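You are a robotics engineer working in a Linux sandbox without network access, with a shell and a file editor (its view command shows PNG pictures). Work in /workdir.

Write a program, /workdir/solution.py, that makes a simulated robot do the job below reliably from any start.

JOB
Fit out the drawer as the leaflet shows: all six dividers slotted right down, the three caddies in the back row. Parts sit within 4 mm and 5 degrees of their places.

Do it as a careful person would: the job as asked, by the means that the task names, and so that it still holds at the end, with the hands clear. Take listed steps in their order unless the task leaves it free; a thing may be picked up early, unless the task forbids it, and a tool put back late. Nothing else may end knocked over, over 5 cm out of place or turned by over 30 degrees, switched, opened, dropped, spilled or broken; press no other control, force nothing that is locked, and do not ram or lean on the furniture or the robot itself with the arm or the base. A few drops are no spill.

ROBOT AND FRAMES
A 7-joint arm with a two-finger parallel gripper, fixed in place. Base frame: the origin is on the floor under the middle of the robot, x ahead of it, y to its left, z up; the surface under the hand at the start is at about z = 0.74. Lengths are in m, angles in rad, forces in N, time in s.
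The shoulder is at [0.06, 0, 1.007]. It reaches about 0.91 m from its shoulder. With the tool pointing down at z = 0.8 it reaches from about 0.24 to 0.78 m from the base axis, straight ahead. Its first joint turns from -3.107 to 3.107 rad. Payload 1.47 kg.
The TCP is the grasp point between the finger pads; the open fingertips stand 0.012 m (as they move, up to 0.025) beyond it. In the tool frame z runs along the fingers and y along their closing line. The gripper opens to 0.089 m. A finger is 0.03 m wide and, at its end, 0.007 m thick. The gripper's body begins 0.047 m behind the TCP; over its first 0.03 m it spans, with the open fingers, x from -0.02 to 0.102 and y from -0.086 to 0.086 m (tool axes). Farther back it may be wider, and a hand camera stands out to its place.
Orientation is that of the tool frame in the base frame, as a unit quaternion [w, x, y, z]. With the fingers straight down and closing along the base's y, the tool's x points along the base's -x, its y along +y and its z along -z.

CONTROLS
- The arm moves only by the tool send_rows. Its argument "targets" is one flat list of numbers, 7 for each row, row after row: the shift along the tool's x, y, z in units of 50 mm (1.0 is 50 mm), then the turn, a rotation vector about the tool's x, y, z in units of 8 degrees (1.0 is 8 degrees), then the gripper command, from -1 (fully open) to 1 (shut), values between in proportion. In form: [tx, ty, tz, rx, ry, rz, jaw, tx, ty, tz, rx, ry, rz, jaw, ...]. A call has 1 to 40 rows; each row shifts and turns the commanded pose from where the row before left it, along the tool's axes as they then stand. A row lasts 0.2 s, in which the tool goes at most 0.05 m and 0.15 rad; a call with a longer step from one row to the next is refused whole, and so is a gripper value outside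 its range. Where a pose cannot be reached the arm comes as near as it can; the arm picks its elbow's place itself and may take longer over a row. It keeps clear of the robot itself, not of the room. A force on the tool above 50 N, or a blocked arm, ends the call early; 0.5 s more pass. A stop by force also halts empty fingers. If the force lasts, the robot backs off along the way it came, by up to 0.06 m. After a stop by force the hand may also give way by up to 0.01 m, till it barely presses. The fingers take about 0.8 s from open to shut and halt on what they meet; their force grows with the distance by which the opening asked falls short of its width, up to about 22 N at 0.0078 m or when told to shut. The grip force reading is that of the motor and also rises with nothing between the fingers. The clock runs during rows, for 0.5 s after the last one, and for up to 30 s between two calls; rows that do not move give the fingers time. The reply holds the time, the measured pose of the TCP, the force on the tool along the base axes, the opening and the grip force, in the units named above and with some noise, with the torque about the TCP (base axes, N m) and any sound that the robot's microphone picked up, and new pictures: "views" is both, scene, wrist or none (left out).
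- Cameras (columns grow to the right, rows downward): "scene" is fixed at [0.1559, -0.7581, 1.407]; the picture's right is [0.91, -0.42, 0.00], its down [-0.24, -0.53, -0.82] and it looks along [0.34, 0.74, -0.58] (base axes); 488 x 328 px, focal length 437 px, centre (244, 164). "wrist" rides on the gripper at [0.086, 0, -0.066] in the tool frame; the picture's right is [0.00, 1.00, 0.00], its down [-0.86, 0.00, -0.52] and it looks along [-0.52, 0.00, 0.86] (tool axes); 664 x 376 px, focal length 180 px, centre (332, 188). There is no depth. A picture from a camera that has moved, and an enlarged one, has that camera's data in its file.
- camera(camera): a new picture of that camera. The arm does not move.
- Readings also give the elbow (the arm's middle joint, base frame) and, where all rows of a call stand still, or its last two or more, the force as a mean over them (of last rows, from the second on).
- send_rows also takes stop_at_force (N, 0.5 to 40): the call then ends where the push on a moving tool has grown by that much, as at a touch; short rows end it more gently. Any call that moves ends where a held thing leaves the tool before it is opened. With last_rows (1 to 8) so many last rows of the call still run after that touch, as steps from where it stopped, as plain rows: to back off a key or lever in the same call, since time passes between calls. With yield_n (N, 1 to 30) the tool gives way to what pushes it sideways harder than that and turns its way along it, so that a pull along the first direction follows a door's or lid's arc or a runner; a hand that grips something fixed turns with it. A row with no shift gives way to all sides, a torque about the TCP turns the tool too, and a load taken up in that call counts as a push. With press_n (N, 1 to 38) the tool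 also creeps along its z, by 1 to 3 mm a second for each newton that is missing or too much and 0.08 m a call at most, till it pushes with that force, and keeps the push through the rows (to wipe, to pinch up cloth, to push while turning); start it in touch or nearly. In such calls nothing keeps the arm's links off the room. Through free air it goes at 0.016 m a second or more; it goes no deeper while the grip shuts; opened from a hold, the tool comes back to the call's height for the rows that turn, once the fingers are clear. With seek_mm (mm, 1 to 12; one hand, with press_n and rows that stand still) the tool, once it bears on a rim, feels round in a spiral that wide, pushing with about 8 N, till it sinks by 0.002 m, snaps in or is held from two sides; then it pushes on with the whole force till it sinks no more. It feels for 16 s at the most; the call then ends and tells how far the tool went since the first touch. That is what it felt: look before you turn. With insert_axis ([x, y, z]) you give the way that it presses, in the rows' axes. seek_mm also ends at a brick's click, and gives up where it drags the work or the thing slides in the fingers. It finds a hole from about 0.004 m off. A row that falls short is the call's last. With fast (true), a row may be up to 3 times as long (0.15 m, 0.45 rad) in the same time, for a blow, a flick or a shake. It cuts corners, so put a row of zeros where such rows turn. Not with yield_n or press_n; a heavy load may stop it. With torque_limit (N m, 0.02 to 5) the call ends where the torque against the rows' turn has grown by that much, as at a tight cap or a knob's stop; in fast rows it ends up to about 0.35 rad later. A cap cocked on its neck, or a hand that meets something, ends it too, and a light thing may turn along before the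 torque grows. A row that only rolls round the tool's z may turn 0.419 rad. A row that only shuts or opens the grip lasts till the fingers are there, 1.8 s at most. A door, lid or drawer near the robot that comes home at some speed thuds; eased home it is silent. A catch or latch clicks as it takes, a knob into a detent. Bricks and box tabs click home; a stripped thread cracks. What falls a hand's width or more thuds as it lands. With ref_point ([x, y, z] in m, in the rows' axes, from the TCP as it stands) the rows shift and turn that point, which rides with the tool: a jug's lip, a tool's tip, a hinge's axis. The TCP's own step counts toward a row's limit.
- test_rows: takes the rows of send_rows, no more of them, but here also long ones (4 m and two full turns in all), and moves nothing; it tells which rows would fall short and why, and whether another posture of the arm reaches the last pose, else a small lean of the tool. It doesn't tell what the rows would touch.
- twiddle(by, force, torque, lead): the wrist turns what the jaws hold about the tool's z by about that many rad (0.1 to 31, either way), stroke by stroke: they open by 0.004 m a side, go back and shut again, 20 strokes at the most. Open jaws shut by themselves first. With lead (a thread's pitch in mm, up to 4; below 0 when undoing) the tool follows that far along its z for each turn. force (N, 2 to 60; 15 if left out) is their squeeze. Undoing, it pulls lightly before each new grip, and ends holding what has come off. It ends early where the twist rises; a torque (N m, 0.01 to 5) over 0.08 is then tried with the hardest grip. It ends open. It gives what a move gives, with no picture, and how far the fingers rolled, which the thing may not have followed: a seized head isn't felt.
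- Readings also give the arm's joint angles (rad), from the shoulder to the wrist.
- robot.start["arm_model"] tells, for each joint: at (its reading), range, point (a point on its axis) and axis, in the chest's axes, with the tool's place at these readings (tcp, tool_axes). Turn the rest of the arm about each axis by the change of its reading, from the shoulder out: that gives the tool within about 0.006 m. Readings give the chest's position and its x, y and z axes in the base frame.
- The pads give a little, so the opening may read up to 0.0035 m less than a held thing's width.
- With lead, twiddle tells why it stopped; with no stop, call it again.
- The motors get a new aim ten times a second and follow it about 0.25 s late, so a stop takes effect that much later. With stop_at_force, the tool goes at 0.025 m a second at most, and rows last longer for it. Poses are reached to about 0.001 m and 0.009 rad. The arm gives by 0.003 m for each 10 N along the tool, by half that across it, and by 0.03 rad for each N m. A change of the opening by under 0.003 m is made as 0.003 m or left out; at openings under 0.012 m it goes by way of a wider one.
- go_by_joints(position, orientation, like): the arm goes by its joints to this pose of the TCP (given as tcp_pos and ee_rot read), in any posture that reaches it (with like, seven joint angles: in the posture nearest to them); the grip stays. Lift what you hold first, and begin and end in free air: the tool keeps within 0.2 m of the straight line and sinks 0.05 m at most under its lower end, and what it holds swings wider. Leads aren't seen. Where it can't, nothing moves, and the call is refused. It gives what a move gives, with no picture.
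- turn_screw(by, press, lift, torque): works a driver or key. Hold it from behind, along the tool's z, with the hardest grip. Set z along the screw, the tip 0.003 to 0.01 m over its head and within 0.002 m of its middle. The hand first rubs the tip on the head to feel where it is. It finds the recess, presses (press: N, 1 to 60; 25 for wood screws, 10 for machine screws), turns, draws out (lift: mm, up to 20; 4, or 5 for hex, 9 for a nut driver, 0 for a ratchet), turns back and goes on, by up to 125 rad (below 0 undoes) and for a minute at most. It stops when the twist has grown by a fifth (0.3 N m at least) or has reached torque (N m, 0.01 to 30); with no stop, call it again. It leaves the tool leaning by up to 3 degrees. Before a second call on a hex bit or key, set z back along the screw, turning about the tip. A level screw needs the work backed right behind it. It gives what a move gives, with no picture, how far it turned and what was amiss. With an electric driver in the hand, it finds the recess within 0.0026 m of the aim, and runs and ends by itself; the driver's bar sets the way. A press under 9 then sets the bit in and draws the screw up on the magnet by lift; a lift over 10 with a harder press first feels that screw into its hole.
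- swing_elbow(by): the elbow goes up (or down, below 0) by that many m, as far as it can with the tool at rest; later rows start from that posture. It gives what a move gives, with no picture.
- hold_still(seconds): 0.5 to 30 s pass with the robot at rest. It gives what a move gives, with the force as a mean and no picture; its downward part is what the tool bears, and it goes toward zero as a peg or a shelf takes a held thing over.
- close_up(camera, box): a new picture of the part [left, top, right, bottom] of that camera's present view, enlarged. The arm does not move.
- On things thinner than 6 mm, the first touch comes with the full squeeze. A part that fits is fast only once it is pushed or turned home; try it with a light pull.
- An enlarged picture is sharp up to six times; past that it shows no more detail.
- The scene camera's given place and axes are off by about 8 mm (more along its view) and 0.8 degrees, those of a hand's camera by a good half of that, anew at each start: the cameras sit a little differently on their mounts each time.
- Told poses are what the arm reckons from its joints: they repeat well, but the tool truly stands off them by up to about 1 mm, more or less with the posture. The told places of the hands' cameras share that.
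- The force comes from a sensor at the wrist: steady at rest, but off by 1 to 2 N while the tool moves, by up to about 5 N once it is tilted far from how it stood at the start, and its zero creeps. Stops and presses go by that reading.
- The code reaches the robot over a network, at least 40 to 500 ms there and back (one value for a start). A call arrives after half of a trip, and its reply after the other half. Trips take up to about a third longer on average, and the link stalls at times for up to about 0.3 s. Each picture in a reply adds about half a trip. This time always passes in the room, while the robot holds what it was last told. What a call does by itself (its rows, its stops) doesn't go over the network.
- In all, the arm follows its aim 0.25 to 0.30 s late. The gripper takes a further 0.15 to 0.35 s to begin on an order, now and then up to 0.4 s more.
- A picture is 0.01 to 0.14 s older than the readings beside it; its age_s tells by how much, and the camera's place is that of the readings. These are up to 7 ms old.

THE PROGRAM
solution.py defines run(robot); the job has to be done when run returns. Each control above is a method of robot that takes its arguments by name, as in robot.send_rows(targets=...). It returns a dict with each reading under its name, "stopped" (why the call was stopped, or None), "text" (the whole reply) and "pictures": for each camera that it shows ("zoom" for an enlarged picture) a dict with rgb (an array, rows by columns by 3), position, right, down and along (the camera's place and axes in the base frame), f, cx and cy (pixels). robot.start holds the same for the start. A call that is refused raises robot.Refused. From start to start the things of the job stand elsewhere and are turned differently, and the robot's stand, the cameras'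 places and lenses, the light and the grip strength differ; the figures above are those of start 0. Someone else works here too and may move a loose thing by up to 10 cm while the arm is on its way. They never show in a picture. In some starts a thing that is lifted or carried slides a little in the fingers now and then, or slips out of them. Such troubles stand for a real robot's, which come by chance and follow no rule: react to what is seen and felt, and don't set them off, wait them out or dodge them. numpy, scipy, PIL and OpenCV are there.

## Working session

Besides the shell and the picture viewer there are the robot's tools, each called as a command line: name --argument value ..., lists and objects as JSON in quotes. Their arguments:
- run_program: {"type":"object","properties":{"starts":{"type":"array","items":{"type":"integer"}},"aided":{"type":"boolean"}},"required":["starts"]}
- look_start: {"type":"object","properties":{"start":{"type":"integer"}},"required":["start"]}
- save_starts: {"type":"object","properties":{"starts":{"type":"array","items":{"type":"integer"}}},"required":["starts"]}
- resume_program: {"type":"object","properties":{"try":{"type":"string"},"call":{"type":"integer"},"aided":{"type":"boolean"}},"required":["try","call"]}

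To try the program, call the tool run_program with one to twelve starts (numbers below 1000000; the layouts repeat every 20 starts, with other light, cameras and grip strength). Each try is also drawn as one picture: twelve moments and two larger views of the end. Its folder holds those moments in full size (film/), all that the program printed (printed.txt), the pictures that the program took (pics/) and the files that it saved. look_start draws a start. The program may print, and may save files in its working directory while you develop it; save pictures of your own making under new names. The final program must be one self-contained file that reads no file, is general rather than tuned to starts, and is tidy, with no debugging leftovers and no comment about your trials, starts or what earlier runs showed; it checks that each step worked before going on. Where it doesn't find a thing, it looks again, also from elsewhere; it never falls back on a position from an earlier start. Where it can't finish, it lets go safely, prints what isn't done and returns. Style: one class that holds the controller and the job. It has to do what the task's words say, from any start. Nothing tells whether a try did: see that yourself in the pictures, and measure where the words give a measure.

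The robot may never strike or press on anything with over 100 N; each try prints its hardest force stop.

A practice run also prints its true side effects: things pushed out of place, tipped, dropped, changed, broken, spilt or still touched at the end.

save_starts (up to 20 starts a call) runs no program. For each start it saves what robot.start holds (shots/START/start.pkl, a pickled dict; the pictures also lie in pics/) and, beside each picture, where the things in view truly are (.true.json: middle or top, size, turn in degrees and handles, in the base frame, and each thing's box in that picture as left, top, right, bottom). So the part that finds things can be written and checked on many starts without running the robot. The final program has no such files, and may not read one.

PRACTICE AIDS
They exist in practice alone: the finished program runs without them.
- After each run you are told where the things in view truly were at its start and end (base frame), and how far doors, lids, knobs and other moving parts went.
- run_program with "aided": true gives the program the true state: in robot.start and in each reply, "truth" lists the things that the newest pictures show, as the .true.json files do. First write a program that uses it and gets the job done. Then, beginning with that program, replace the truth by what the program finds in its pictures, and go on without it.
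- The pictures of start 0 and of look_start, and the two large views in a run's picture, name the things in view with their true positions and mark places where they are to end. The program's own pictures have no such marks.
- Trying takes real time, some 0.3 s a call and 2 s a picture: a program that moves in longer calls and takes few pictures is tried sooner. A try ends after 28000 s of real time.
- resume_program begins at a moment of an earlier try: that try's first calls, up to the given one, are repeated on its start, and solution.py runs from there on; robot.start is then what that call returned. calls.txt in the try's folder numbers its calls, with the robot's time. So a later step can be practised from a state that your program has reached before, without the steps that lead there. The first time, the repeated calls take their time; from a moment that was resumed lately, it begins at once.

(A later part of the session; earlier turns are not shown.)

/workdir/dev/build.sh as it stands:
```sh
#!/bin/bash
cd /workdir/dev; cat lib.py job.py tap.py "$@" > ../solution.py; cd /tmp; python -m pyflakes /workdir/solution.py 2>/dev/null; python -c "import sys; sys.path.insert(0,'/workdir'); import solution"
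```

```bash
cd /workdir; cat dev/job.py | sed -n 1,420p
```

```text
# ---------------------------------------------------------------- the job

CAMERA_IN_TOOL = pose((0.0863, 0, -0.066)) @ pose(turn=(0, -0.5439, 0)) @ pose(turn=(0, 0, np.pi / 2))
PICTURE = np.array([664, 376])
ROW_UNITS = np.array([50 * MM] * 3 + [8 * DEG] * 3)
ROW_RESOLUTION = np.array([0.1 * MM] * 3 + [0.01 * DEG] * 3)
OPEN = 0.018
CARRY = 0.11
REACH = 0.63
MAX_TILT = 61 * DEG
ATTEMPTS = 14
WOOD = np.array([-0.28, -0.28])
CALIBRATION_POSES = [(0, 0, 0.25, 0, 0), (0, 0.18, 0.22, 0, 15), (0, 0, 0.22, 70, 10), (-0.03, 0, 0.18, 0, 35),
                     (0, 0, 0.22, -70, 10), (0, -0.18, 0.22, 0, 15)]
WORK_AREA = (0.16, 0.33)
LOOKOUTS = [(0, 0.235), (0, -0.235), (0, 0.33), (0, -0.33), (0.15, 0), (-0.15, 0)]

# Where a part can be left in between, in the drawer's frame: standing on a wall, or on two crossing dividers.
WALLS = [upright((0.02, 0.144, RIM)), upright((0.02, -0.144, RIM)), upright((0.124, 0, RIM), np.pi / 2),
         upright((-0.124, 0, RIM), np.pi / 2)]
CROSSING = upright((0, COLUMN, FLOOR + HEIGHT))

# Where a divider can lie flat on what is in the drawer before it, its top edge free towards the bed's y.
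BEDS = {
    LONG.name: [upright((0.07, s * 0.09, RIM), np.pi / 2 + s * np.pi / 4) for s in (-1, 1)],
    FULL.name: [upright((s * 0.03, 0, RIM), s * np.pi / 2) for s in (-1, 1)],
    MIDDLE.name: [upright((0.01, 0, FLOOR + HEIGHT), np.pi / 2), upright((-0.07, 0, FLOOR + HEIGHT), -np.pi / 2)],
    SHORT.name: [upright((ROW / 2, 0.055, FLOOR + HEIGHT)), upright((ROW / 2, 0.039, FLOOR + HEIGHT), np.pi)],
}


class Job:
    """The robot's controller and the job. A RuntimeError spoils one attempt; a LookupError ends the job."""

    def __init__(self, robot):
        self.robot = robot
        self.take(robot.start)
        self.aim = self.tool.copy()
        self.jaw = -1.0
        self.shoulder = np.array(robot.start["chest position"]) + robot.start["arm_model"]["point"][0]
        self.focal = robot.start["pictures"]["wrist"]["f"]
        self.mount = np.eye(4)
        self.board = self.drawer = None
        self.holders = []
        self.parts = [Record(shape=shape, pose=None, lost=True, stand=None, place=None, done=False, tint=WOOD, tried=[], presses=0)
                      for shape, _ in STEPS]
        self.held = None

    # ------------------------------------------------------------ moving

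    def take(self, reply):
        w, x, y, z = reply["ee_rot"]
        self.reply, self.tool = reply, pose(reply["tcp_pos"], Rotation.from_quat([x, y, z, w]).as_rotvec())

    def bearing(self, T):
        return np.arctan2(T[1, 3] - self.shoulder[1], T[0, 3] - self.shoulder[0])

    def wrist_angle(self, T):
        return wrap(heading_of(T) - self.bearing(T))

    def stretch(self, T):
        """How far the wrist is from the shoulder when the tool stands at T."""
        offset = T[:3, 3] - 0.247 * T[:3, 2] - self.shoulder
        along = offset @ T[:3, 2]
        return np.hypot(along, np.linalg.norm(offset - along * T[:3, 2]) - 0.076)

    def path(self, goals, step=0.035, turn_step=0.12):
        """Poses through the goals. The tool turns the way that doesn't wind up the wrist."""
        poses = [goals[0]]
        for a, b in zip(goals, goals[1:]):
            turn = self.wrist_angle(b) - self.wrist_angle(a) + wrap(self.bearing(b) - self.bearing(a))
            rest, shift = untwist(inverse(upright((0, 0, 0), turn) @ a) @ b)[3:], b[:3, 3] - a[:3, 3]
            count = int(max(np.linalg.norm(shift) / step, (abs(turn) + np.linalg.norm(rest)) / turn_step)) + 1
            for k in np.arange(1, count + 1) / count:
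                poses.append(upright((0, 0, 0), k * turn) @ a @ pose(turn=k * rest))
                poses[-1][:3, 3] = a[:3, 3] + k * shift
        return poses

    def rows(self, poses):
        """The rows through the poses. Each makes up for the rounding of the one before."""
        now, targets = poses[0], []
        for goal in poses[1:]:
            step = np.round(untwist(inverse(now) @ goal) / ROW_RESOLUTION) * ROW_RESOLUTION
            now, targets = now @ twist(step), targets + (step / ROW_UNITS).tolist() + [self.jaw]
        return targets

    def reachable(self, *goals):
        try:
            reply = self.robot.test_rows(targets=self.rows(self.path([self.aim, *goals], 0.25, 0.5)))
        except self.robot.Refused:
            return False
        trace('    test_rows', reply['text'][:160].replace('\n', ' ')) #dbg
        return "every row is in reach" in reply["text"]

    def move(self, *goals, step=0.035, **options):
        """Goes through the goals; tells whether nothing stopped it."""
        poses = self.path([self.aim, *goals], step)
        for first in range(0, len(poses) - 1, 40):
            leg = poses[first:first + 41]
            self.take(self.robot.send_rows(targets=self.rows(leg), views="none", **options))
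            self.aim = self.tool.copy() if self.reply["stopped"] else leg[-1]
            if self.reply["stopped"]:
                return False
        return True

    def travel(self, *goals, **options):
        """Goes through free air and makes sure that it got there."""
        arrived = self.move(*goals, **options)
        miss = untwist(inverse(self.aim) @ self.tool)
        if not arrived or np.abs(miss[:3]).max() > 4 * MM or np.abs(miss[3:]).max() > 0.04:
            self.aim = self.tool.copy()
            raise RuntimeError(self.reply["stopped"] or "the arm fell short")
        self.aim = self.aim @ twist(0.2 * miss)

    def route(self, start, end, load=None):
        """The way from start to end on which the hand, and a part that it holds, pass over everything."""
        points = hand_points(OPEN)[::7]
        if load:
            points = np.r_[points, apply(load.pose, load.part.shape.edges[:, 0])]
        top = max(heights(thing.shape, thing.pose).max() for thing in self.things(load and load.part))
        hang = max(T[2, 3] - apply(T, points)[:, 2].min() for T in self.path([start, end], 1.0, 0.2))
        return [raised(T, max(top + (0.03 if load else 0.045) + hang - T[2, 3], 0)) for T in (start, end)] + [end]

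    def go_over(self, T):
        self.travel(*self.route(self.aim, T, self.held))

    def go_by_joints(self, T):
        x, y, z, w = Rotation.from_matrix(T[:3, :3]).as_quat()
        like = [float(q) for q in (self.bearing(T), -0.2, 0, 2.0, 0, 1.3, -self.wrist_angle(T))]
        self.take(self.robot.go_by_joints(position=T[:3, 3].tolist(), orientation=[w, x, y, z], like=like))
        self.aim = self.tool.copy()

    def grip(self, opening):
        self.jaw = float(1 - 2 * opening / FULL_OPENING)
        self.take(self.robot.send_rows(targets=[0.0] * 6 + [self.jaw], views="none"))

    # ------------------------------------------------------------ looking

    def view_of(self, picture, on_hand=True):
        axes = np.array([picture[key] for key in ("right", "down", "along")]).T
        told = pose(picture["position"], Rotation.from_matrix(axes).as_rotvec())
        tool = told @ inverse(CAMERA_IN_TOOL)
        return Record(image=cv2.GaussianBlur(picture["rgb"].astype(np.float32), (0, 0), 0.7), told=told, tool=tool,
                      camera=told @ self.mount if on_hand else told, focal=picture["f"],
                      centre=np.array([picture["cx"], picture["cy"]]) - 0.5,
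                      bodies=[(hand_boxes(self.reply["opening"]), tool)] * on_hand)

    def look(self, box=None):
        if box is None:
            return self.view_of(self.robot.camera(camera="wrist")["pictures"]["wrist"])
        return self.view_of(self.robot.close_up(camera="wrist", box=[int(b) for b in box])["pictures"]["zoom"])

    def look_at(self, points):
        """An enlarged picture of the part of the view that the points take up."""
        wide = Record(camera=self.tool @ CAMERA_IN_TOOL @ self.mount, focal=self.focal, centre=PICTURE / 2)
        pixels = np.clip(project(wide, points)[0], 0, PICTURE)
        middle, half = (pixels.max(0) + pixels.min(0)) / 2, (pixels.max(0) - pixels.min(0)) / 2 + 12
        half = PICTURE * np.clip((half / PICTURE).max(), 0.15, 0.5)
        middle = np.clip(middle, half, PICTURE - half)
        return self.look(np.r_[middle - half, middle + half])

    def go_to_see(self, eye, heading):
        """Puts the camera at eye, or as near to it as the reach allows."""
        inward = upright((0, 0, 0), self.bearing(pose(eye)))[:3, 0] * -0.01
        options = [(lean + 4 * k, hand_down(eye + k * inward, heading, lean * DEG) @ pose(-CAMERA_IN_TOOL[:3, 3]))
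                   for k in range(25) for lean in range(15, 56, 5)]
        self.go_over(min(options, key=lambda option: option[0] + 1e5 * max(self.stretch(option[1]) - REACH, 0))[1])

    def views_round(self, spot):
        """Three pictures of the spot's surroundings, from different places."""
        frame, views = upright(spot, self.bearing(pose(spot))), []
        for x, y in ((-0.03, 0), (0.04, -0.08), (0.04, 0.08)):
            eye = apply(frame, np.array((x, y, 0.24)))
            self.go_to_see(eye, self.bearing(pose(eye)))
            views.append(self.look_at(apply(frame, np.array([(-0.14, 0, 0), (0.14, 0, 0), (0, -0.2, 0), (0, 0.2, 0)]))))
        return views

    def things(self, but=None):
        """The drawer, the holders on its board and the parts whose places are known."""
        parts = [part for part in self.parts if part is not but and not part.lost]
        return [Record(shape=DRAWER, pose=self.drawer)] + self.holders + parts

    # ------------------------------------------------------------ finding the drawer and the parts

    def drawer_guesses(self):
        for name, picture in self.robot.start["pictures"].items():
            yield spot_drawer(self.view_of(picture, on_hand=name == "wrist"))
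        height = self.robot.start["tcp_pos"][2]
        for bearing in np.array((0, 45, -45, 90, -90)) * DEG:
            self.go_by_joints(upright((0, 0, height), bearing) @ hand_down((0.4, 0, 0), 0, 30 * DEG))
            yield spot_drawer(self.look())

    def find_drawer(self):
        """Finds the drawer, and from six looks at it where the hand's camera truly sits."""
        for guess in self.drawer_guesses():
            if guess.support < 0.6:
                continue
            frame = upright((*guess.pose[:2, 3], TABLE_Z + BOARD), self.bearing(guess.pose))
            views, sightings = [], []
            for k, (x, y, z, turn, lean) in enumerate(CALIBRATION_POSES):
                T = frame @ hand_down((x, y, z), turn * DEG, lean * DEG)
                if k:
                    self.move(T)
                else:
                    self.go_by_joints(T)
                view = self.look()
                seen = spot_drawer(view)
                if seen.support > 0.65 and np.linalg.norm(seen.pose[:3, 3] - frame[:3, 3]) < 0.08:
                    views.append(view)
                    sightings.append(seen)
                elif not k:
                    break
            if len(views) >= 4:
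                mount, drawer, quality = solve_mount(views, sightings)
                trace('cal', len(views), round(quality, 2), untwist(mount) * 1000, untwist(drawer) * 1000) #dbg
                if quality > 0.7:
                    self.mount, self.board, self.drawer = mount, drawer, drawer
                    return
        raise LookupError("the drawer is nowhere to be seen")

    def follow_drawer(self, views, guess=None):
        """Brings the poses of the drawer and of the parts in it up to date; tells whether the views show it.

        The drawer is loose, and the arm's reckoning is off by a different amount in each posture.
        """
        bodies = bodies_of(self.things(self.held and self.held.part)[1:])
        bodies += [(self.held.part.shape.boxes, self.held_pose())] if self.held else []
        offset = inverse(self.board) @ (self.drawer if guess is None else guess)
        guess = self.board @ upright((*offset[:2, 3], 0), yaw_of(offset))
        guess = snap(views, DRAWER, guess, bodies, {0: span(0.006, MM), 1: span(0.006, MM), 2: span(0.004, MM)}, np.eye(4))
        seen = fit(views, DRAWER, guess, bodies, SLIDING)
        trace('    drawer', untwist(inverse(self.board) @ seen.pose) * 1000, '%.2f %d' % (seen.support, seen.count), seen.error[:3] * 1000) #dbg
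        if seen.support < 0.65 or seen.error[:3].max() > 0.5 * MM:
            return False
        self.drawer = seen.pose
        for part in self.parts:
            if part.done:
                part.pose = self.drawer @ part.place
        return True

    def aim_at_drawer(self):
        """Checks the grip and sees where the drawer is, both through the same camera at the same moment."""
        views = self.check_grip(), self.look()
        if not self.follow_drawer(views):
            guess = spot_drawer(views[1])
            if not guess.support or not self.follow_drawer(views, guess.pose):
                raise RuntimeError("the drawer can't be made out")

    def lookouts(self):
        return [apply(self.drawer, np.array((x, y, HEIGHT))) for x, y in LOOKOUTS]

    def survey(self):
        """Looks all round the drawer until every part is found."""
        for spot in self.lookouts():
            missing = [part for part in self.parts if part.lost]
            if not missing:
                return
            views = self.views_round(spot)
            found = find_standing(views, spot, [part.shape for part in missing], self.things(), self.drawer[2, 3])
            for seen in found:
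                part = next(part for part in missing if part.lost and part.shape is seen.shape)
                part.pose, part.stand, part.lost = seen.pose, seen.pose, False
                part.tint = np.median(tints(views, part.shape, part.pose, bodies_of(found)), axis=0)
                if part.shape is not CADDY:
                    self.holders.append(Record(shape=holder_shape(part.shape), pose=part.pose))
                trace('found', seen.shape.name, untwist(inverse(self.drawer) @ seen.pose) * 1000, '%.2f' % seen.support, part.tint) #dbg

    def inspect(self, part):
        """Looks at the part from both sides, with the hand turned as it will grip; tells whether the part is there."""
        shape, views, plan, heading = part.shape, [], self.plan(part), yaw_of(part.pose)
        if plan:
            heading = heading_of(part.pose @ plan.grasp)
        elif np.cos(heading - self.bearing(part.pose)) < 0:
            heading += np.pi
        for side in (-1, 1):
            self.go_to_see(apply(upright(middle_of(part), heading), np.array((0.3 * shape.length, side * 0.05, 0.2))), heading)
            views.append(self.look_at(apply(part.pose, shape.points)))
        self.follow_drawer(views)
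        others = self.things(part)
        grids = {0: span(0.005, MM), 1: span(0.005, MM), 2: span(0.004, MM)}
        guess = snap(views, shape, part.pose, bodies_of(others), grids, np.eye(4))
        seen = refine(views, shape, guess, others, FREE, flips(shape), doubt=0.8)
        trace('  inspect', untwist(inverse(part.pose) @ seen.pose) * 1000, '%.2f %d' % (seen.support, seen.count), 'at', untwist(inverse(self.drawer) @ seen.pose)[:3] * 1000, 'tilt', round(tilt_of(seen.pose) / DEG)) #dbg
        part.lost = seen.support < 0.65
        if not part.lost:
            part.pose = seen.pose
        return not part.lost

    def search(self, part):
        """Finds a part that fell or was moved: first round where it last was, then all round the drawer."""
        spots = self.lookouts()
        if part.pose is not None:
            last = np.r_[middle_of(part)[:2], self.drawer[2, 3] + HEIGHT / 2]
            spots = [last] + sorted(spots, key=lambda spot: np.linalg.norm(spot - last))
        for spot in spots:
            views = self.views_round(spot)
            self.follow_things(views)
            self.note = (part.shape.name, spot) #dbg
            known = self.things()
            found = [seen for level in (0, FLOOR, -BOARD)
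                     for seen in find_standing(views, spot, [part.shape], known, self.drawer[2, 3] + level)]
            found += find_fallen(views, spot, part, known)
            trace('  search', ['%.2f %d %.2f' % (f.support, f.merit, novelty(views, f)) for f in found][:5]) #dbg
            for seen in sorted(found, key=lambda seen: -novelty(views, seen))[:1]:
                part.pose = seen.pose
                if self.inspect(part):
                    return
        raise LookupError(f"the {part.shape.name} is nowhere to be seen")

    def follow_things(self, views):
        """Brings up to date the poses of the drawer and the loose parts, as far as the views show them."""
        self.follow_drawer(views)
        for part in self.parts:
            if not part.lost and not part.done:
                seen = fit(views, part.shape, part.pose, bodies_of(self.things(part)), NUDGED, (3 * MM, 2 * MM, MM))
                if seen.support > 0.7 and seen.count > len(part.shape.points) / 2:
                    part.pose = seen.pose

    # ------------------------------------------------------------ planning

    def clear(self, tool, opening, things, floor, margin=MM):
        """Whether the hand has room at that pose."""
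        points = apply(tool, hand_points(opening))
        return points[:, 2].min() > floor and not inside(points, bodies_of(things), margin).any()

    def fingertips_at(self, point, yaw):
        """The tool poses within reach that put the shut fingertips at the point, square to the yaw, best first."""
        tools = [backed(hand_down(point, yaw + k * np.pi / 2, lean * DEG), FINGERTIP) for lean in (0, 15, 30, 45) for k in range(4)]
        tools.sort(key=lambda T: T[2, 2] + 0.02 * self.wrist_angle(T) ** 2)
        return (T for T in tools if self.stretch(raised(T, BACK)) < REACH and self.stretch(T) < REACH)

    def plan(self, part):
        """For a part that stands: the tool's pose on it and which way round it is to go in. None if there is no way."""
        shape, place, options, floor = part.shape, part.place, [], self.drawer[2, 3]
        if tilt_of(part.pose) > 15 * DEG:
            return None
        turns = [np.eye(4)] + [HALF_TURN] * (not shape.cut_end)
        for lean, side, along, turn in product((0, 10, 20, 30, 40, 45), turns, (0, 0.021, 0.03)[:1 + 2 * (shape is MIDDLE)], turns):
            grasp = side @ hand_down((along, 0, shape.height - shape.grip_depth), 0, lean * DEG)
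            tools = part.pose @ grasp, self.drawer @ place @ turn @ grasp
            stretch = max(self.stretch(raised(T, height)) for T in tools for height in (0, CARRY))
            cost = lean + 1000 * along + 5000 * max(stretch - REACH, 0) + 3 * sum(self.wrist_angle(T) ** 2 for T in tools)
            options.append((cost, grasp, place @ turn, tools))
        for cost, grasp, goal, (take, put) in sorted(options, key=lambda option: option[0]):
            if self.clear(take, OPEN, self.things(), floor) and self.clear(put, OPEN, self.things(part), floor):
                sys._getframe(1).f_code.co_name == 'do_step' and trace('  plan', shape.name, round(cost), untwist(grasp)[:3] * 1000, 'lean', round(np.arccos(-grasp[2, 2]) / DEG)) #dbg
                return Record(grasp=grasp, goal=goal)
        return None

    def resting_places(self, part):
        """Where a fallen part may be left: upright if possible, else lying ready to be turned again."""
        shape, places = part.shape, []
        if shape is CADDY:
            spots = [other.stand for other in self.parts if other.shape is CADDY and other.stand is not None]
            spots = [spot @ upright((0, 0, 0), k * np.pi / 2) for spot in spots + [self.drawer @ CROSSING] for k in range(4)]
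            sides = [pose(turn=(0, turn, 0)) @ pose((0, 0, -shape.rim / 2)) for turn in (-np.pi / 2, np.pi / 2)]
            options = product(spots, [np.eye(4)] + sides, (0,))
        else:
            flat, turns = pose(turn=(-np.pi / 2, 0, 0)) @ pose((0, 0, -HEIGHT / 2)), (np.eye(4), HALF_TURN)
            options = [(self.drawer @ wall, turn, 0) for wall in WALLS for turn in turns]
            options += product(self.drawer @ BEDS[shape.name], flat @ turns, (0, 35 * DEG))
        for spot, way, slope in options:
            ends, begins = (raised(T, spot[2, 3] - heights(shape, T).min()) for T in (spot @ way, spot @ pose(turn=(-slope, 0, 0)) @ way))
            is_free = not inside(apply(raised(ends, 2 * MM), shape.skin), bodies_of(self.things(part)), MM).any()
            if is_free and apart(shape, ends, part.pose) > 0.02:
                places.append(Record(shape=shape, pose=begins, settled=ends, is_upright=tilt_of(ends) < 0.1))
        return places

    def has_way(self, tool, opening, width, part):
        """Whether a tilted hand can come to that pose, shut to the width and leave, keeping off cloths and the leaflet."""
        body = apply(inverse(self.drawer) @ tool, hand_points(opening)[hand_points(opening)[:, 2] < -0.047])
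        if (body[:, 2] < np.maximum(0.03, 2 * (body[:, 0] - 0.18))).any():
            return False
        floor, others = min(self.board[2, 3], heights(part.shape, part.pose).min()), self.things(part)
        ways = [backed(tool, d) for d in (0, 0.015, 0.03, BACK)] + [raised(backed(tool, BACK), h) for h in (0.02, 0.05)]
        return (all(self.clear(T, opening, others + [part], floor) for T in ways)
                and all(self.clear(tool, round(gap, 3), others, floor) for gap in np.arange(width, opening, 0.015))
                and all(self.clear(raised(tool, h), opening, others, floor) for h in (0.01, 0.025, 0.05)))

    @contextmanager
    def supposing(self, part, T):
        """Lets plans be made as if the part stood at T."""
        actual, part.pose = part.pose, T
        yield
        part.pose = actual

    def rescues(self, part, upright_only=False):
        """Holds on a part that lies awkwardly, each with a place to leave it from which the job can go on; best first."""
        holds, options = holds_on(part.shape.pinches), []
        takes = part.pose @ np.array([hold.approach for hold in holds])
        grasps, costs = np.array([hold.grasp for hold in holds]), np.array([hold.cost for hold in holds])
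        costs += [30 * np.sum([resembles(take, before) for before in part.tried]) for take in takes]
        rests = [rest for rest in self.resting_places(part) if rest.is_upright or not upright_only]
        for n, rest in enumerate(rests):
            tilts = np.arccos(np.clip(-np.array([takes, rest.pose @ grasps])[..., 2, 2], -1, 1))
            totals = costs + 100 * tilt_of(rest.pose) + 25 * (tilts ** 2).sum(0)
            options += [(totals[k], k, n) for k in np.flatnonzero(tilts.max(0) < MAX_TILT)]

        @lru_cache(None)
        def can_take(k):
            return self.stretch(takes[k]) < REACH and self.has_way(takes[k], holds[k].opening, holds[k].width, part)

        @lru_cache(None)
        def leads_on(n):
            with self.supposing(part, rests[n].settled):
                return bool(self.plan(part) if rests[n].is_upright else next(self.rescues(part, True), None))

        for cost, k, n in sorted(options):
            hold, put = holds[k], rests[n].pose @ holds[k].grasp
            if can_take(k) and self.stretch(put) < REACH and leads_on(n):
                with self.supposing(part, rests[n].pose):
                    can_put = self.has_way(put, round(hold.width + 0.012, 3), hold.width, part)
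                if can_put:
                    self.cost = cost #dbg
                    yield hold, rests[n]

    def plan_rescue(self, part):
        """The best of the rescues that the arm can follow, or None."""
```

```bash
cd /workdir; sed -n 420,720p dev/job.py; cat dev/tap.py; cat dev/state.py; cat dev/drop2.py
```

```text
        """The best of the rescues that the arm can follow, or None."""
        for hold, rest in islice(self.rescues(part), 60):
            take, put, load = part.pose @ hold.approach, rest.pose @ hold.grasp, Record(part=part, pose=inverse(hold.grasp))
            if self.reachable(*self.route(self.aim, backed(take, BACK)), take, *self.route(take, put, load)):
                trace('  rescue cost', round(self.cost), 'rest tilt', round(tilt_of(rest.pose) / DEG), untwist(inverse(self.drawer) @ rest.pose)[:3] * 1000, 'w', round(hold.width * 1000), 'open', hold.opening, 'tilts', [round(180 - tilt_of(T) / DEG) for T in (take, put)], 'tcp', hold.grasp[:3, 3] * 1000, 'z', hold.grasp[:3, 2]) #dbg
                return hold, rest
        return None

    def pusher(self, part, shift):
        """The tool pose from which the shut fingers can push the part by the shift, or None."""
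        frame = upright(middle_of(part), np.arctan2(shift[1], shift[0]))
        rear = apply(inverse(frame) @ part.pose, part.shape.points)[:, 0].min() - 0.02
        low, others, options = heights(part.shape, part.pose).min(), self.things(part), []
        for aside, height in product(span(0.024, 0.002), (0.003, 0.009, 0.015, 0.022, 0.03, 0.04)):
            point = np.r_[apply(frame, np.array((rear, aside, 0)))[:2], low + height]
            for tool in self.fingertips_at(point, yaw_of(frame)):
                points = apply(pose(0.015 * unit(shift)) @ tool, hand_points(0))
                touch = apply(inverse(frame), points[inside(points, bodies_of([part]))])
                if len(touch) > 3:
                    cost = np.hypot(touch[:, 1].mean(), touch[:, 2].mean() + 0.01) + 0.05 * tool[2, 2]
                    options.append((cost + 0.003 * self.wrist_angle(tool) ** 2 - 0.002 * np.log(len(touch)), tool))
        for margin, (_, tool) in product((2.5 * MM, MM), sorted(options, key=lambda option: option[0])):
            ways = [pose(k * shift + 0.005 * unit(shift)) @ tool for k in np.linspace(0, 1, 9)]
            if (not any(resembles(tool, before) for before in part.tried) and self.has_way(tool, 0, 0, part)
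                    and all(self.clear(T, 0, others, low, margin) and self.stretch(T) < REACH for T in ways)):
                return tool
        return None

    def plan_shove(self, part):
        """For a part that the fingers can't get round: the shortest push to where they can, or None."""
        ways = [sign * self.board[:3, axis] for axis in (0, 1) for sign in (1, -1)]
        points, others = apply(part.pose, part.shape.points), bodies_of(self.things(part))
        blocked = inside(points, others, -1.5 * MM).sum()
        for distance in np.arange(0.01, 0.22, 0.02):
            ways = [way for way in ways if inside(points + distance * way, others, -1.5 * MM).sum() <= blocked]
            for way in ways:
                moved = pose((distance + 0.01) * way) @ part.pose
                with self.supposing(part, pose(distance * way) @ part.pose):
                    is_safe = (np.abs(apply(inverse(self.board), middle_of(part))[:2]) < WORK_AREA).all()
                    helps = is_safe and (self.plan(part) or next(self.rescues(part), None))
                if helps and (tool := self.pusher(part, (distance + 0.01) * way)) is not None:
                    trace('  shove', self.board[:3, :3].T @ way, round(distance, 2), 'tip', apply(inverse(self.drawer) @ tool, np.array((0, 0, FINGERTIP))) * 1000, 'y', self.board[:3, :3].T @ tool[:3, 1], 'lean', round(180 - tilt_of(tool) / DEG)) #dbg
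                    return Record(tool=tool, shift=(distance + 0.015) * way, pose=moved)
        return None

    # ------------------------------------------------------------ handling

    def take_hold(self, part, grasp, opening, *way):
        """Goes down the way gently and shuts the fingers on the part."""
        self.grip(opening)
        self.go_over(way[0])
        if not self.move(*way[1:], stop_at_force=6):
            self.travel(way[-2], step=0.01)
            raise RuntimeError(f"the fingers met something on their way to the {part.shape.name}")
        self.held = Record(part=part, origin=part.pose, rest=None, pose=inverse(grasp), unloaded=self.reply["force"][2])
        self.grip(0)
        if self.reply["opening"] < 0.003:
            raise RuntimeError(f"the fingers didn't shut on the {part.shape.name}")

    def pick_up(self, part, grasp):
        self.take_hold(part, grasp, OPEN, part.pose @ raised(grasp, BACK), part.pose @ grasp)
        self.held.pose = between_pads(inverse(self.tool) @ part.pose)
        view = self.look(self.grip_box())
        self.held.pose = settle_in_hand(view, part.shape, self.held.pose)
        self.held.seen = see_in_hand(view, part.shape, self.held.pose).pose
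        self.lift(*((0.006, 0.025, 0.06) if self.is_slotted(part) else (0.02,)))
        self.travel(raised(self.aim, max(self.drawer[2, 3] + CARRY - heights(part.shape, self.held_pose()).min(), 0)))
        self.check_grip()

    def lift(self, *stages):
        """Lifts the held part by stages. One that is caught and takes something along is lowered again and let go."""
        start = self.aim
        for height in stages:
            if not self.move(raised(start, height), step=0.01):
                raise RuntimeError(self.reply["stopped"])
            if self.held.unloaded - self.reply["force"][2] > 5:
                self.move(start, step=0.005)
                self.held.part.presses = 0
                self.let_go(self.held_pose())
                raise RuntimeError("the part is caught")

    def press_home(self, part):
        """Presses on the higher end of a part that has stuck in its place; that also frees a wedged divider."""
        shape, part.presses = part.shape, part.presses + 1
        end = 0 if shape is CADDY else np.copysign(0.35 * shape.length, part.pose[2, 0])
        top = apply(part.pose, np.array((end, 0, shape.height)))
        tool = next(self.fingertips_at(top, yaw_of(part.pose)), None)
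        if tool is None:
            raise RuntimeError(f"the {shape.name} is out of reach")
        self.grip(0)
        self.go_over(raised(tool, 0.015))
        self.move(raised(tool, self.drawer[2, 3] + FLOOR + shape.height - top[2] - 0.004), step=0.003, stop_at_force=15)
        self.travel(raised(tool, 0.03))

    def rescue(self, part, hold, rest):
        """Lifts a part that lies awkwardly, to be put down at rest."""
        take = part.pose @ hold.approach
        part.tried.append(take)
        self.take_hold(part, hold.grasp, hold.opening, raised(backed(take, BACK), 0.02), backed(take, BACK), take)
        trace('    shut', self.reply['opening'], self.reply['force']) #dbg
        self.held.rest = rest
        self.travel(raised(self.aim, 0.04), step=0.005)
        trace('    lifted', self.reply['opening'], self.reply['force']) #dbg
        self.look() #dbg

    def shove(self, part, plan):
        """Pushes a part along with the shut fingers, as far as planned or till it meets something."""
        part.tried.append(plan.tool)
        self.grip(0)
        self.go_over(raised(backed(plan.tool, BACK), 0.02))
        if self.move(backed(plan.tool, BACK), plan.tool, stop_at_force=5):
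            self.move(pose(plan.shift) @ plan.tool, step=0.004, stop_at_force=5)
            part.pose = pose((self.tool - plan.tool)[:3, 3] * (1, 1, 0) - 0.005 * unit(plan.shift)) @ part.pose
            self.move(pose(-0.004 * unit(plan.shift)) @ self.aim)
        self.travel(backed(self.aim, BACK), step=0.015)

    def held_pose(self):
        return self.tool @ self.held.pose

    def grip_box(self):
        return (166, 0, 498, 188) if self.held.part.shape.length > 0.15 else (133, 30, 531, 255)

    def check_grip(self):
        """Makes sure that the part still sits in the fingers as it did."""
        shape = self.held.part.shape
        if self.reply["opening"] < 0.003:
            raise RuntimeError(f"the {shape.name} slipped out")
        view = self.look(self.grip_box())
        seen = see_in_hand(view, shape, self.held.seen)
        top = np.array([(x, 0, shape.height) for x in (0, min(shape.length / 2, 0.1) * np.sign(seen.pose[0, 0]))])
        slide = np.linalg.norm(apply(seen.pose, top) - apply(self.held.seen, top), axis=1).max()
        trace('    grip %.1f %.2f' % (slide * 1000, seen.support), self.true_held()) #dbg
        if slide > 0.0032 or seen.support < 0.65:
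            raise RuntimeError(f"the {shape.name} slid in the fingers")
        return view

    def true_held(self): #dbg
        L = [apply(inverse(self.held_pose()), np.array(t['centre'])) * 1000 for t in self.robot.truth or [] if t['name'].endswith(self.held.part.shape.name)] #dbg
        return min(L, key=np.linalg.norm) if L else '' #dbg

    def insert(self, goal):
        """Lowers the held part into its place, wiggling it till it finds the opening.

        A divider goes in one end first and feels for the bottom of that end's groove.
        """
        shape = self.held.part.shape
        half, deep, wiggle = shape.length / 2, RIM - FLOOR, np.arange(1, 11) / 10
        tilt, lead = (0, 0) if shape is CADDY else (0.031, 0.0017)
        swings = (0.0006 + 0.006 * half) * np.array([1, -1] * 4 + [1, 0])

        def at(depth, along, tilt=0.0, aside=0.0, yaw=0.0):
            end = pose((along - half, aside, deep - depth), (0, -tilt, yaw))
            return self.drawer @ goal @ end @ pose((half, 0, 0)) @ inverse(self.held.pose)

        def offset(x):
            return apply(inverse(self.drawer @ goal) @ self.held_pose(), np.array((x, 0, 0))) - (x, 0, 0)

        def feel(*goals, force=6):
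            return self.move(*goals, step=0.0007, stop_at_force=force)

        for along in np.array((0, -1.3, 1.3)) * MM * np.copysign(1, goal[0, 0]):
            for height in (CARRY - RIM, 0.008):
                self.travel(at(-height, along + lead, tilt))
                self.aim_at_drawer()
            self.travel(at(-0.003, along + lead, tilt))
            self.report(goal, 'above') #dbg
            if shape is CADDY:
                feel(*[at(0.009 * t - 0.002, along + 0.0008 * np.cos(25 * t), aside=0.0008 * np.sin(25 * t)) for t in np.linspace(0, 1, 25)])
            else:
                feel(*[at(0.007 * t - 0.003, along + lead, tilt, aside=swing) for t, swing in zip(wiggle, swings)])
                self.report(goal, 'first') #dbg
                feel(at(0.004, along + lead, tilt))
                self.move(at(0.004, along - 0.0022, tilt), step=0.0004, stop_at_force=2.5)
                along = offset(-half)[0] + 0.6 * MM
                self.report(goal, 'pushed') #dbg
                feel(*[at(0.004, along, tilt * (1 - t), yaw=swing / shape.length) for t, swing in zip(wiggle, swings)])
            self.report(goal, 'wiggled') #dbg
            if feel(at(0.01, along), force=8):
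                self.report(goal, 'entered') #dbg
                self.check_grip()
                self.move(at(deep + 0.003, along), step=0.005, stop_at_force=10)
                self.report(goal, 'down') #dbg
                return self.let_go(self.held_pose())
            self.report(goal, 'failed') #dbg
            trace('! entry failed', shape.name, self.reply['time'], round(offset(0)[2] * 1000)) #dbg
            self.lift(0.025)
            self.check_grip()
        raise RuntimeError(f"the {shape.name} doesn't go in")

    def report(self, goal, tag): #dbg
        half = self.held.part.shape.length / 2 #dbg
        P = inverse(self.drawer @ goal) @ self.held_pose(); R = (self.drawer @ goal)[:3, :3] #dbg
        ends = apply(P, np.array([(-half, 0, 0), (half, 0, 0)])) - [(-half, 0, 0), (half, 0, 0)] #dbg
        trace('    %-8s' % tag, 'A', ends[0] * 1000, 'B', ends[1] * 1000, 'F', np.array(self.reply['force']) @ R, 'T', np.array(self.reply['wrist_torque']) @ R) #dbg

    def state(self): #dbg
        return dict(note=getattr(self, 'note', None), held=self.held and (self.held.part.shape.name, self.held.pose), parts=[(p.shape.name, None if p.lost else p.pose) for p in self.parts], tool=self.tool) #dbg

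    def let_go(self, where):
        self.grip(min(self.reply["opening"] + 0.012, FULL_OPENING))
        self.held.part.pose, self.held = where, None
        self.travel(backed(self.aim, BACK), step=0.015)

    def parking_place(self):
        """Where to stand a part that has slid in the fingers: where it came from, or else on a wall of the drawer."""
        held, now = self.held, self.held_pose()
        if apart(held.part.shape, raised(held.origin, now[2, 3] - held.origin[2, 3]), now) < 0.02:
            return held.origin
        spots = [rest.pose for rest in self.resting_places(held.part) if rest.is_upright] + [held.origin] * (held.part.shape is CADDY)
        return min(spots, default=held.origin,
                   key=lambda T: apart(held.part.shape, T, now) + 50 * max(self.stretch(T @ inverse(held.pose)) - REACH, 0))

    def put_down(self):
        """Leaves the hand empty."""
        if self.held and self.reply["opening"] < 0.003:
            self.held.part.pose, self.held.part.lost, self.held = self.held_pose(), True, None
        if self.held:
            rest, self.held.rest = self.held.rest, None
            spot = rest.pose if rest else self.parking_place()
            tool = spot @ inverse(self.held.pose)
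            self.go_over(raised(tool, BACK))
            self.move(raised(tool, -0.012), step=0.005, stop_at_force=8)
            trace('    set down', untwist(inverse(spot) @ self.held_pose())[:3] * 1000, self.reply['opening'], self.reply['force']) #dbg
            self.let_go(rest.settled if rest else spot)
        if abs(self.reply["opening"] - OPEN) > 0.004:
            self.grip(OPEN)

    # ------------------------------------------------------------ the steps

    def is_within(self, part, limits):
        """Whether no corner of the part is farther from its place than the limits, along, across and up."""
        corners = part.shape.edges[:, 0]
        gaps = [np.abs(apply(inverse(self.drawer @ part.place @ twin) @ part.pose, corners) - corners).max(0)
                for twin in [np.eye(4)] + [HALF_TURN] * (not part.shape.cut_end)]
        limits[2] < 0.01 and trace('  home?', min(gaps, key=np.max) * 1000) #dbg
        return any((gap < limits).all() for gap in gaps)

    def is_home(self, part):
        """Whether the part is down in its place. The grooves hide a divider's ends, and also keep them right."""
        return self.is_within(part, (0.006, 0.0035, 0.0025))

    def is_slotted(self, part):
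        """Whether the part is in its place, though perhaps not down."""
        return self.is_within(part, (0.01, 0.005, 0.052))

    def do_step(self, shape, place):
        """Puts the nearest spare part of that shape in its place, and sees that it is there."""
        part = min((part for part in self.parts if part.shape is shape and not part.done),
                   key=lambda part: np.inf if part.pose is None else np.linalg.norm(middle_of(part) - (self.drawer @ place)[:3, 3]))
        part.place = place
        reason = "it keeps slipping"
        for _ in range(ATTEMPTS):
            try:
                self.put_down()
                if part.lost or not self.inspect(part):
                    self.search(part)
                if self.is_home(part):
                    part.done, part.pose = True, self.drawer @ place
                    return
                if self.is_slotted(part) and part.presses < 3:
                    trace('! press', shape.name, self.reply['time']) #dbg
                    self.press_home(part)
                elif plan := self.plan(part):
                    part.presses = 0
                    self.pick_up(part, plan.grasp)
                    self.insert(plan.goal)
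                elif plan := self.plan_rescue(part):
                    self.rescue(part, *plan)
                elif plan := self.plan_shove(part):
                    self.shove(part, plan)
                else:
                    raise LookupError(f"the fingers can't get at the {shape.name}")
            except (RuntimeError, self.robot.Refused) as trouble:
                reason = trouble
                trace('! trouble', self.reply['time'], shape.name, str(trouble)[:80]) #dbg
        raise LookupError(f"the {shape.name} could not be put in: {reason}")

    def withdraw(self):
        """Leaves what the hand holds on something firm and lifts the hand clear."""
        with suppress(RuntimeError, self.robot.Refused):
            self.put_down()
        with suppress(RuntimeError, self.robot.Refused):
            if self.held:
                self.move(raised(self.aim, -0.2), stop_at_force=5)
                self.let_go(self.held_pose())
            self.move(raised(self.aim, max(TABLE_Z + 0.2 - self.aim[2, 3], 0)))

    def run(self):
        done = 0
        try:
            self.find_drawer()
            self.grip(OPEN)
            with suppress(RuntimeError):
                self.survey()
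            for shape, place in STEPS:
                self.do_step(shape, place)
                done += 1
            print("All six dividers and three caddies are in their places.")
        except (LookupError, self.robot.Refused) as trouble:
            self.withdraw()
            print(f"Stopped: {trouble}. Not put in: {', '.join(shape.name for shape, _ in STEPS[done:])}.")


# ---- development wrapper
import inspect, pickle, sys, time, traceback
np.set_printoptions(precision=2, suppress=True, linewidth=200)
TRACE = open('trace.txt', 'w')


def trace(*a):
    print(*a, file=TRACE, flush=True)
    if str(a[0]).startswith('!'): print(*a)


class Tap:
    def __init__(s, robot):
        s.robot, s.start, s.Refused, s.log, s.job, s.calls = robot, robot.start, robot.Refused, [], None, 0
        s.truth = None

    def __getattr__(s, name):
        def call(**k):
            r = getattr(s.robot, name)(**k)
            s.calls += 1
            if r.get('pictures'): s.truth = r.get('truth')
            j = s.job
            tag = '/'.join([f.function for f in inspect.stack(0)[1:8] if f.function not in ('call', 'run', '<module>', 'look', '<listcomp>', '<genexpr>')][::-1])
            if r.get('stopped') or 'heard' in r['text']:
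                trace('   stop', s.calls, r.get('time'), tag, r.get('stopped', '') and r['stopped'][:60], [l for l in r['text'].split('\n') if 'heard' in l])
            for cam, p in (r.get('pictures') or {}).items():
                extra = getattr(j, 'state', lambda: {})()
                e = dict(p, tag=tag, cam=cam, call=s.calls, time=r.get('time'), opening=j.reply['opening'], mount=j.mount, drawer=getattr(j, 'drawer', None), truth=r.get('truth'), **extra)
                e['jpg'] = cv2.imencode('.png', e.pop('rgb'))[1]
                s.log.append(e)
            return r
        return call


def MAIN(job):
    job.run()


def run(robot):
    tap = Tap(robot)
    tap.job = Job(tap)
    t0 = time.process_time()
    try:
        MAIN(tap.job)
    except Exception:
        trace('! CRASH', traceback.format_exc()[-900:])
    finally:
        pickle.dump(tap.log, open('log.pkl', 'wb'))
        trace('! end: calls', tap.calls, 'pics', len(tap.log), 'time', tap.job.reply.get('time'), 'cpu', int(time.process_time() - t0))
"""state.py: job state from a log; used offline and to build a resuming solution (state.py RUN [call])"""
import sys, pickle, re, base64, numpy as np, os, subprocess
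def state(run, call=10**9):
    L=[e for e in pickle.load(open(f'/workdir/runs/{run}/log.pkl','rb')) if e['call']<=call and e.get('drawer') is not None]
    e=L[-1]; n=len(e['parts'])
    first=lambda k:next((x['parts'][k][1] for x in L if x['parts'][k][1] is not None),None)
    last=lambda k:next((x['parts'][k][1] for x in L[::-1] if x['parts'][k][1] is not None),None)
    tints={}
    for l in open(f'/workdir/runs/{run}/trace.txt'):
        m=re.match(r'found (.*?) \[.*\[(.*)\]',l)
        if m: tints[m[1]]=[float(v) for v in m[2].split()]
    s=dict(mount=e['mount'].tolist(),drawer=e['drawer'].tolist(),board=L[0]['drawer'].tolist(),call=e['call'],tool=e['tool'].tolist(),
      parts=[dict(name=e['parts'][k][0],lost=e['parts'][k][1] is None,pose=last(k).tolist(),stand=first(k).tolist(),tint=tints.get(e['parts'][k][0],[-.28,-.28])) for k in range(n)])
    st=pickle.load(open(f'/workdir/shots/0/start.pkl','rb'))
    s['focal']=next((x['f'] for x in L if x['cam']=='wrist'),180)
    return s
RESTORE='''

def restore(j, s):
    j.mount, j.drawer, j.board = (np.array(s[k]) for k in ('mount', 'drawer', 'board'))
    j.shoulder, j.focal, j.held, j.holders, j.parts = np.array([0.06, 0, 1.007]), s['focal'], None, [], []
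    for (shape, _), p in zip(STEPS, s['parts']):
        part = Record(shape=shape, pose=np.array(p['pose']), lost=p['lost'], stand=np.array(p['stand']), place=None, done=False, tint=np.array(p['tint']), tried=[], presses=0)
        j.parts.append(part)
        if shape is not CADDY: j.holders.append(Record(shape=holder_shape(shape), pose=part.stand))
    todo = []
    for shape, place in STEPS:
        for part in j.parts:
            if part.shape is shape and not part.done and not todo and np.linalg.norm(part.pose[:3, 3] - (j.drawer @ place)[:3, 3]) < 0.005:
                part.done, part.place = True, place
                break
        else: todo.append((shape, place))
    return todo
'''
if __name__=='__main__':
    s=state(sys.argv[1],*map(int,sys.argv[2:3])); n=int(sys.argv[3]) if len(sys.argv)>3 else 1
    open('/tmp/resume.py','w').write(RESTORE+f'''
STATE={s!r}
def _init(self, robot):
    self.robot = robot; self.take(robot.hold_still(seconds=0.5)); self.aim = self.tool.copy(); self.jaw = float(1 - 2 * OPEN / FULL_OPENING)
    self.todo = restore(self, STATE)
Job.__init__ = _init
def MAIN(job):
    try:
        for shape, place in job.todo[:{n}]: job.do_step(shape, place)
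        print('STEP DONE')
    except LookupError as e: print('Stopped', e)
''')
    subprocess.run(['/workdir/dev/build.sh','/tmp/resume.py']); print('resume at call',s['call'])


def MAIN(job):
    rng = np.random.default_rng(int(job.robot.start['pictures']['scene']['rgb'].sum()))
    plain, dropped = job.insert, []

    def insert(goal):
        part = job.held.part
        if any(p is part for p in dropped) or rng.random() > P_DROP.get(part.shape.name, 0.6):
            dropped.append(part)
            return plain(goal)
        dropped.append(part)
        end = job.drawer @ goal @ pose((0, 0, CARRY - FLOOR)) @ inverse(job.held.pose)
        poses = job.path([job.aim, end])
        n = int(rng.integers(0, len(poses)))
        poses = (poses + [end, end])[:n + 3]
        jaw = float(1 - 2 * 0.014 / FULL_OPENING)
        rows = [np.r_[untwist(inverse(a) @ b) / ([0.05] * 3 + [8 * DEG] * 3), jaw if i >= n else 1.0] for i, (a, b) in enumerate(zip(poses, poses[1:]))]
        job.take(job.robot.send_rows(targets=np.ravel(rows).tolist(), views="none")); job.aim = job.tool.copy()
        job.grip(0)
        trace('!DROP', part.shape.name, job.robot.calls, job.reply['time'])
        raise RuntimeError('dropped')
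    job.insert = insert
    job.run()


P_DROP = {'short divider': 0.3}
```

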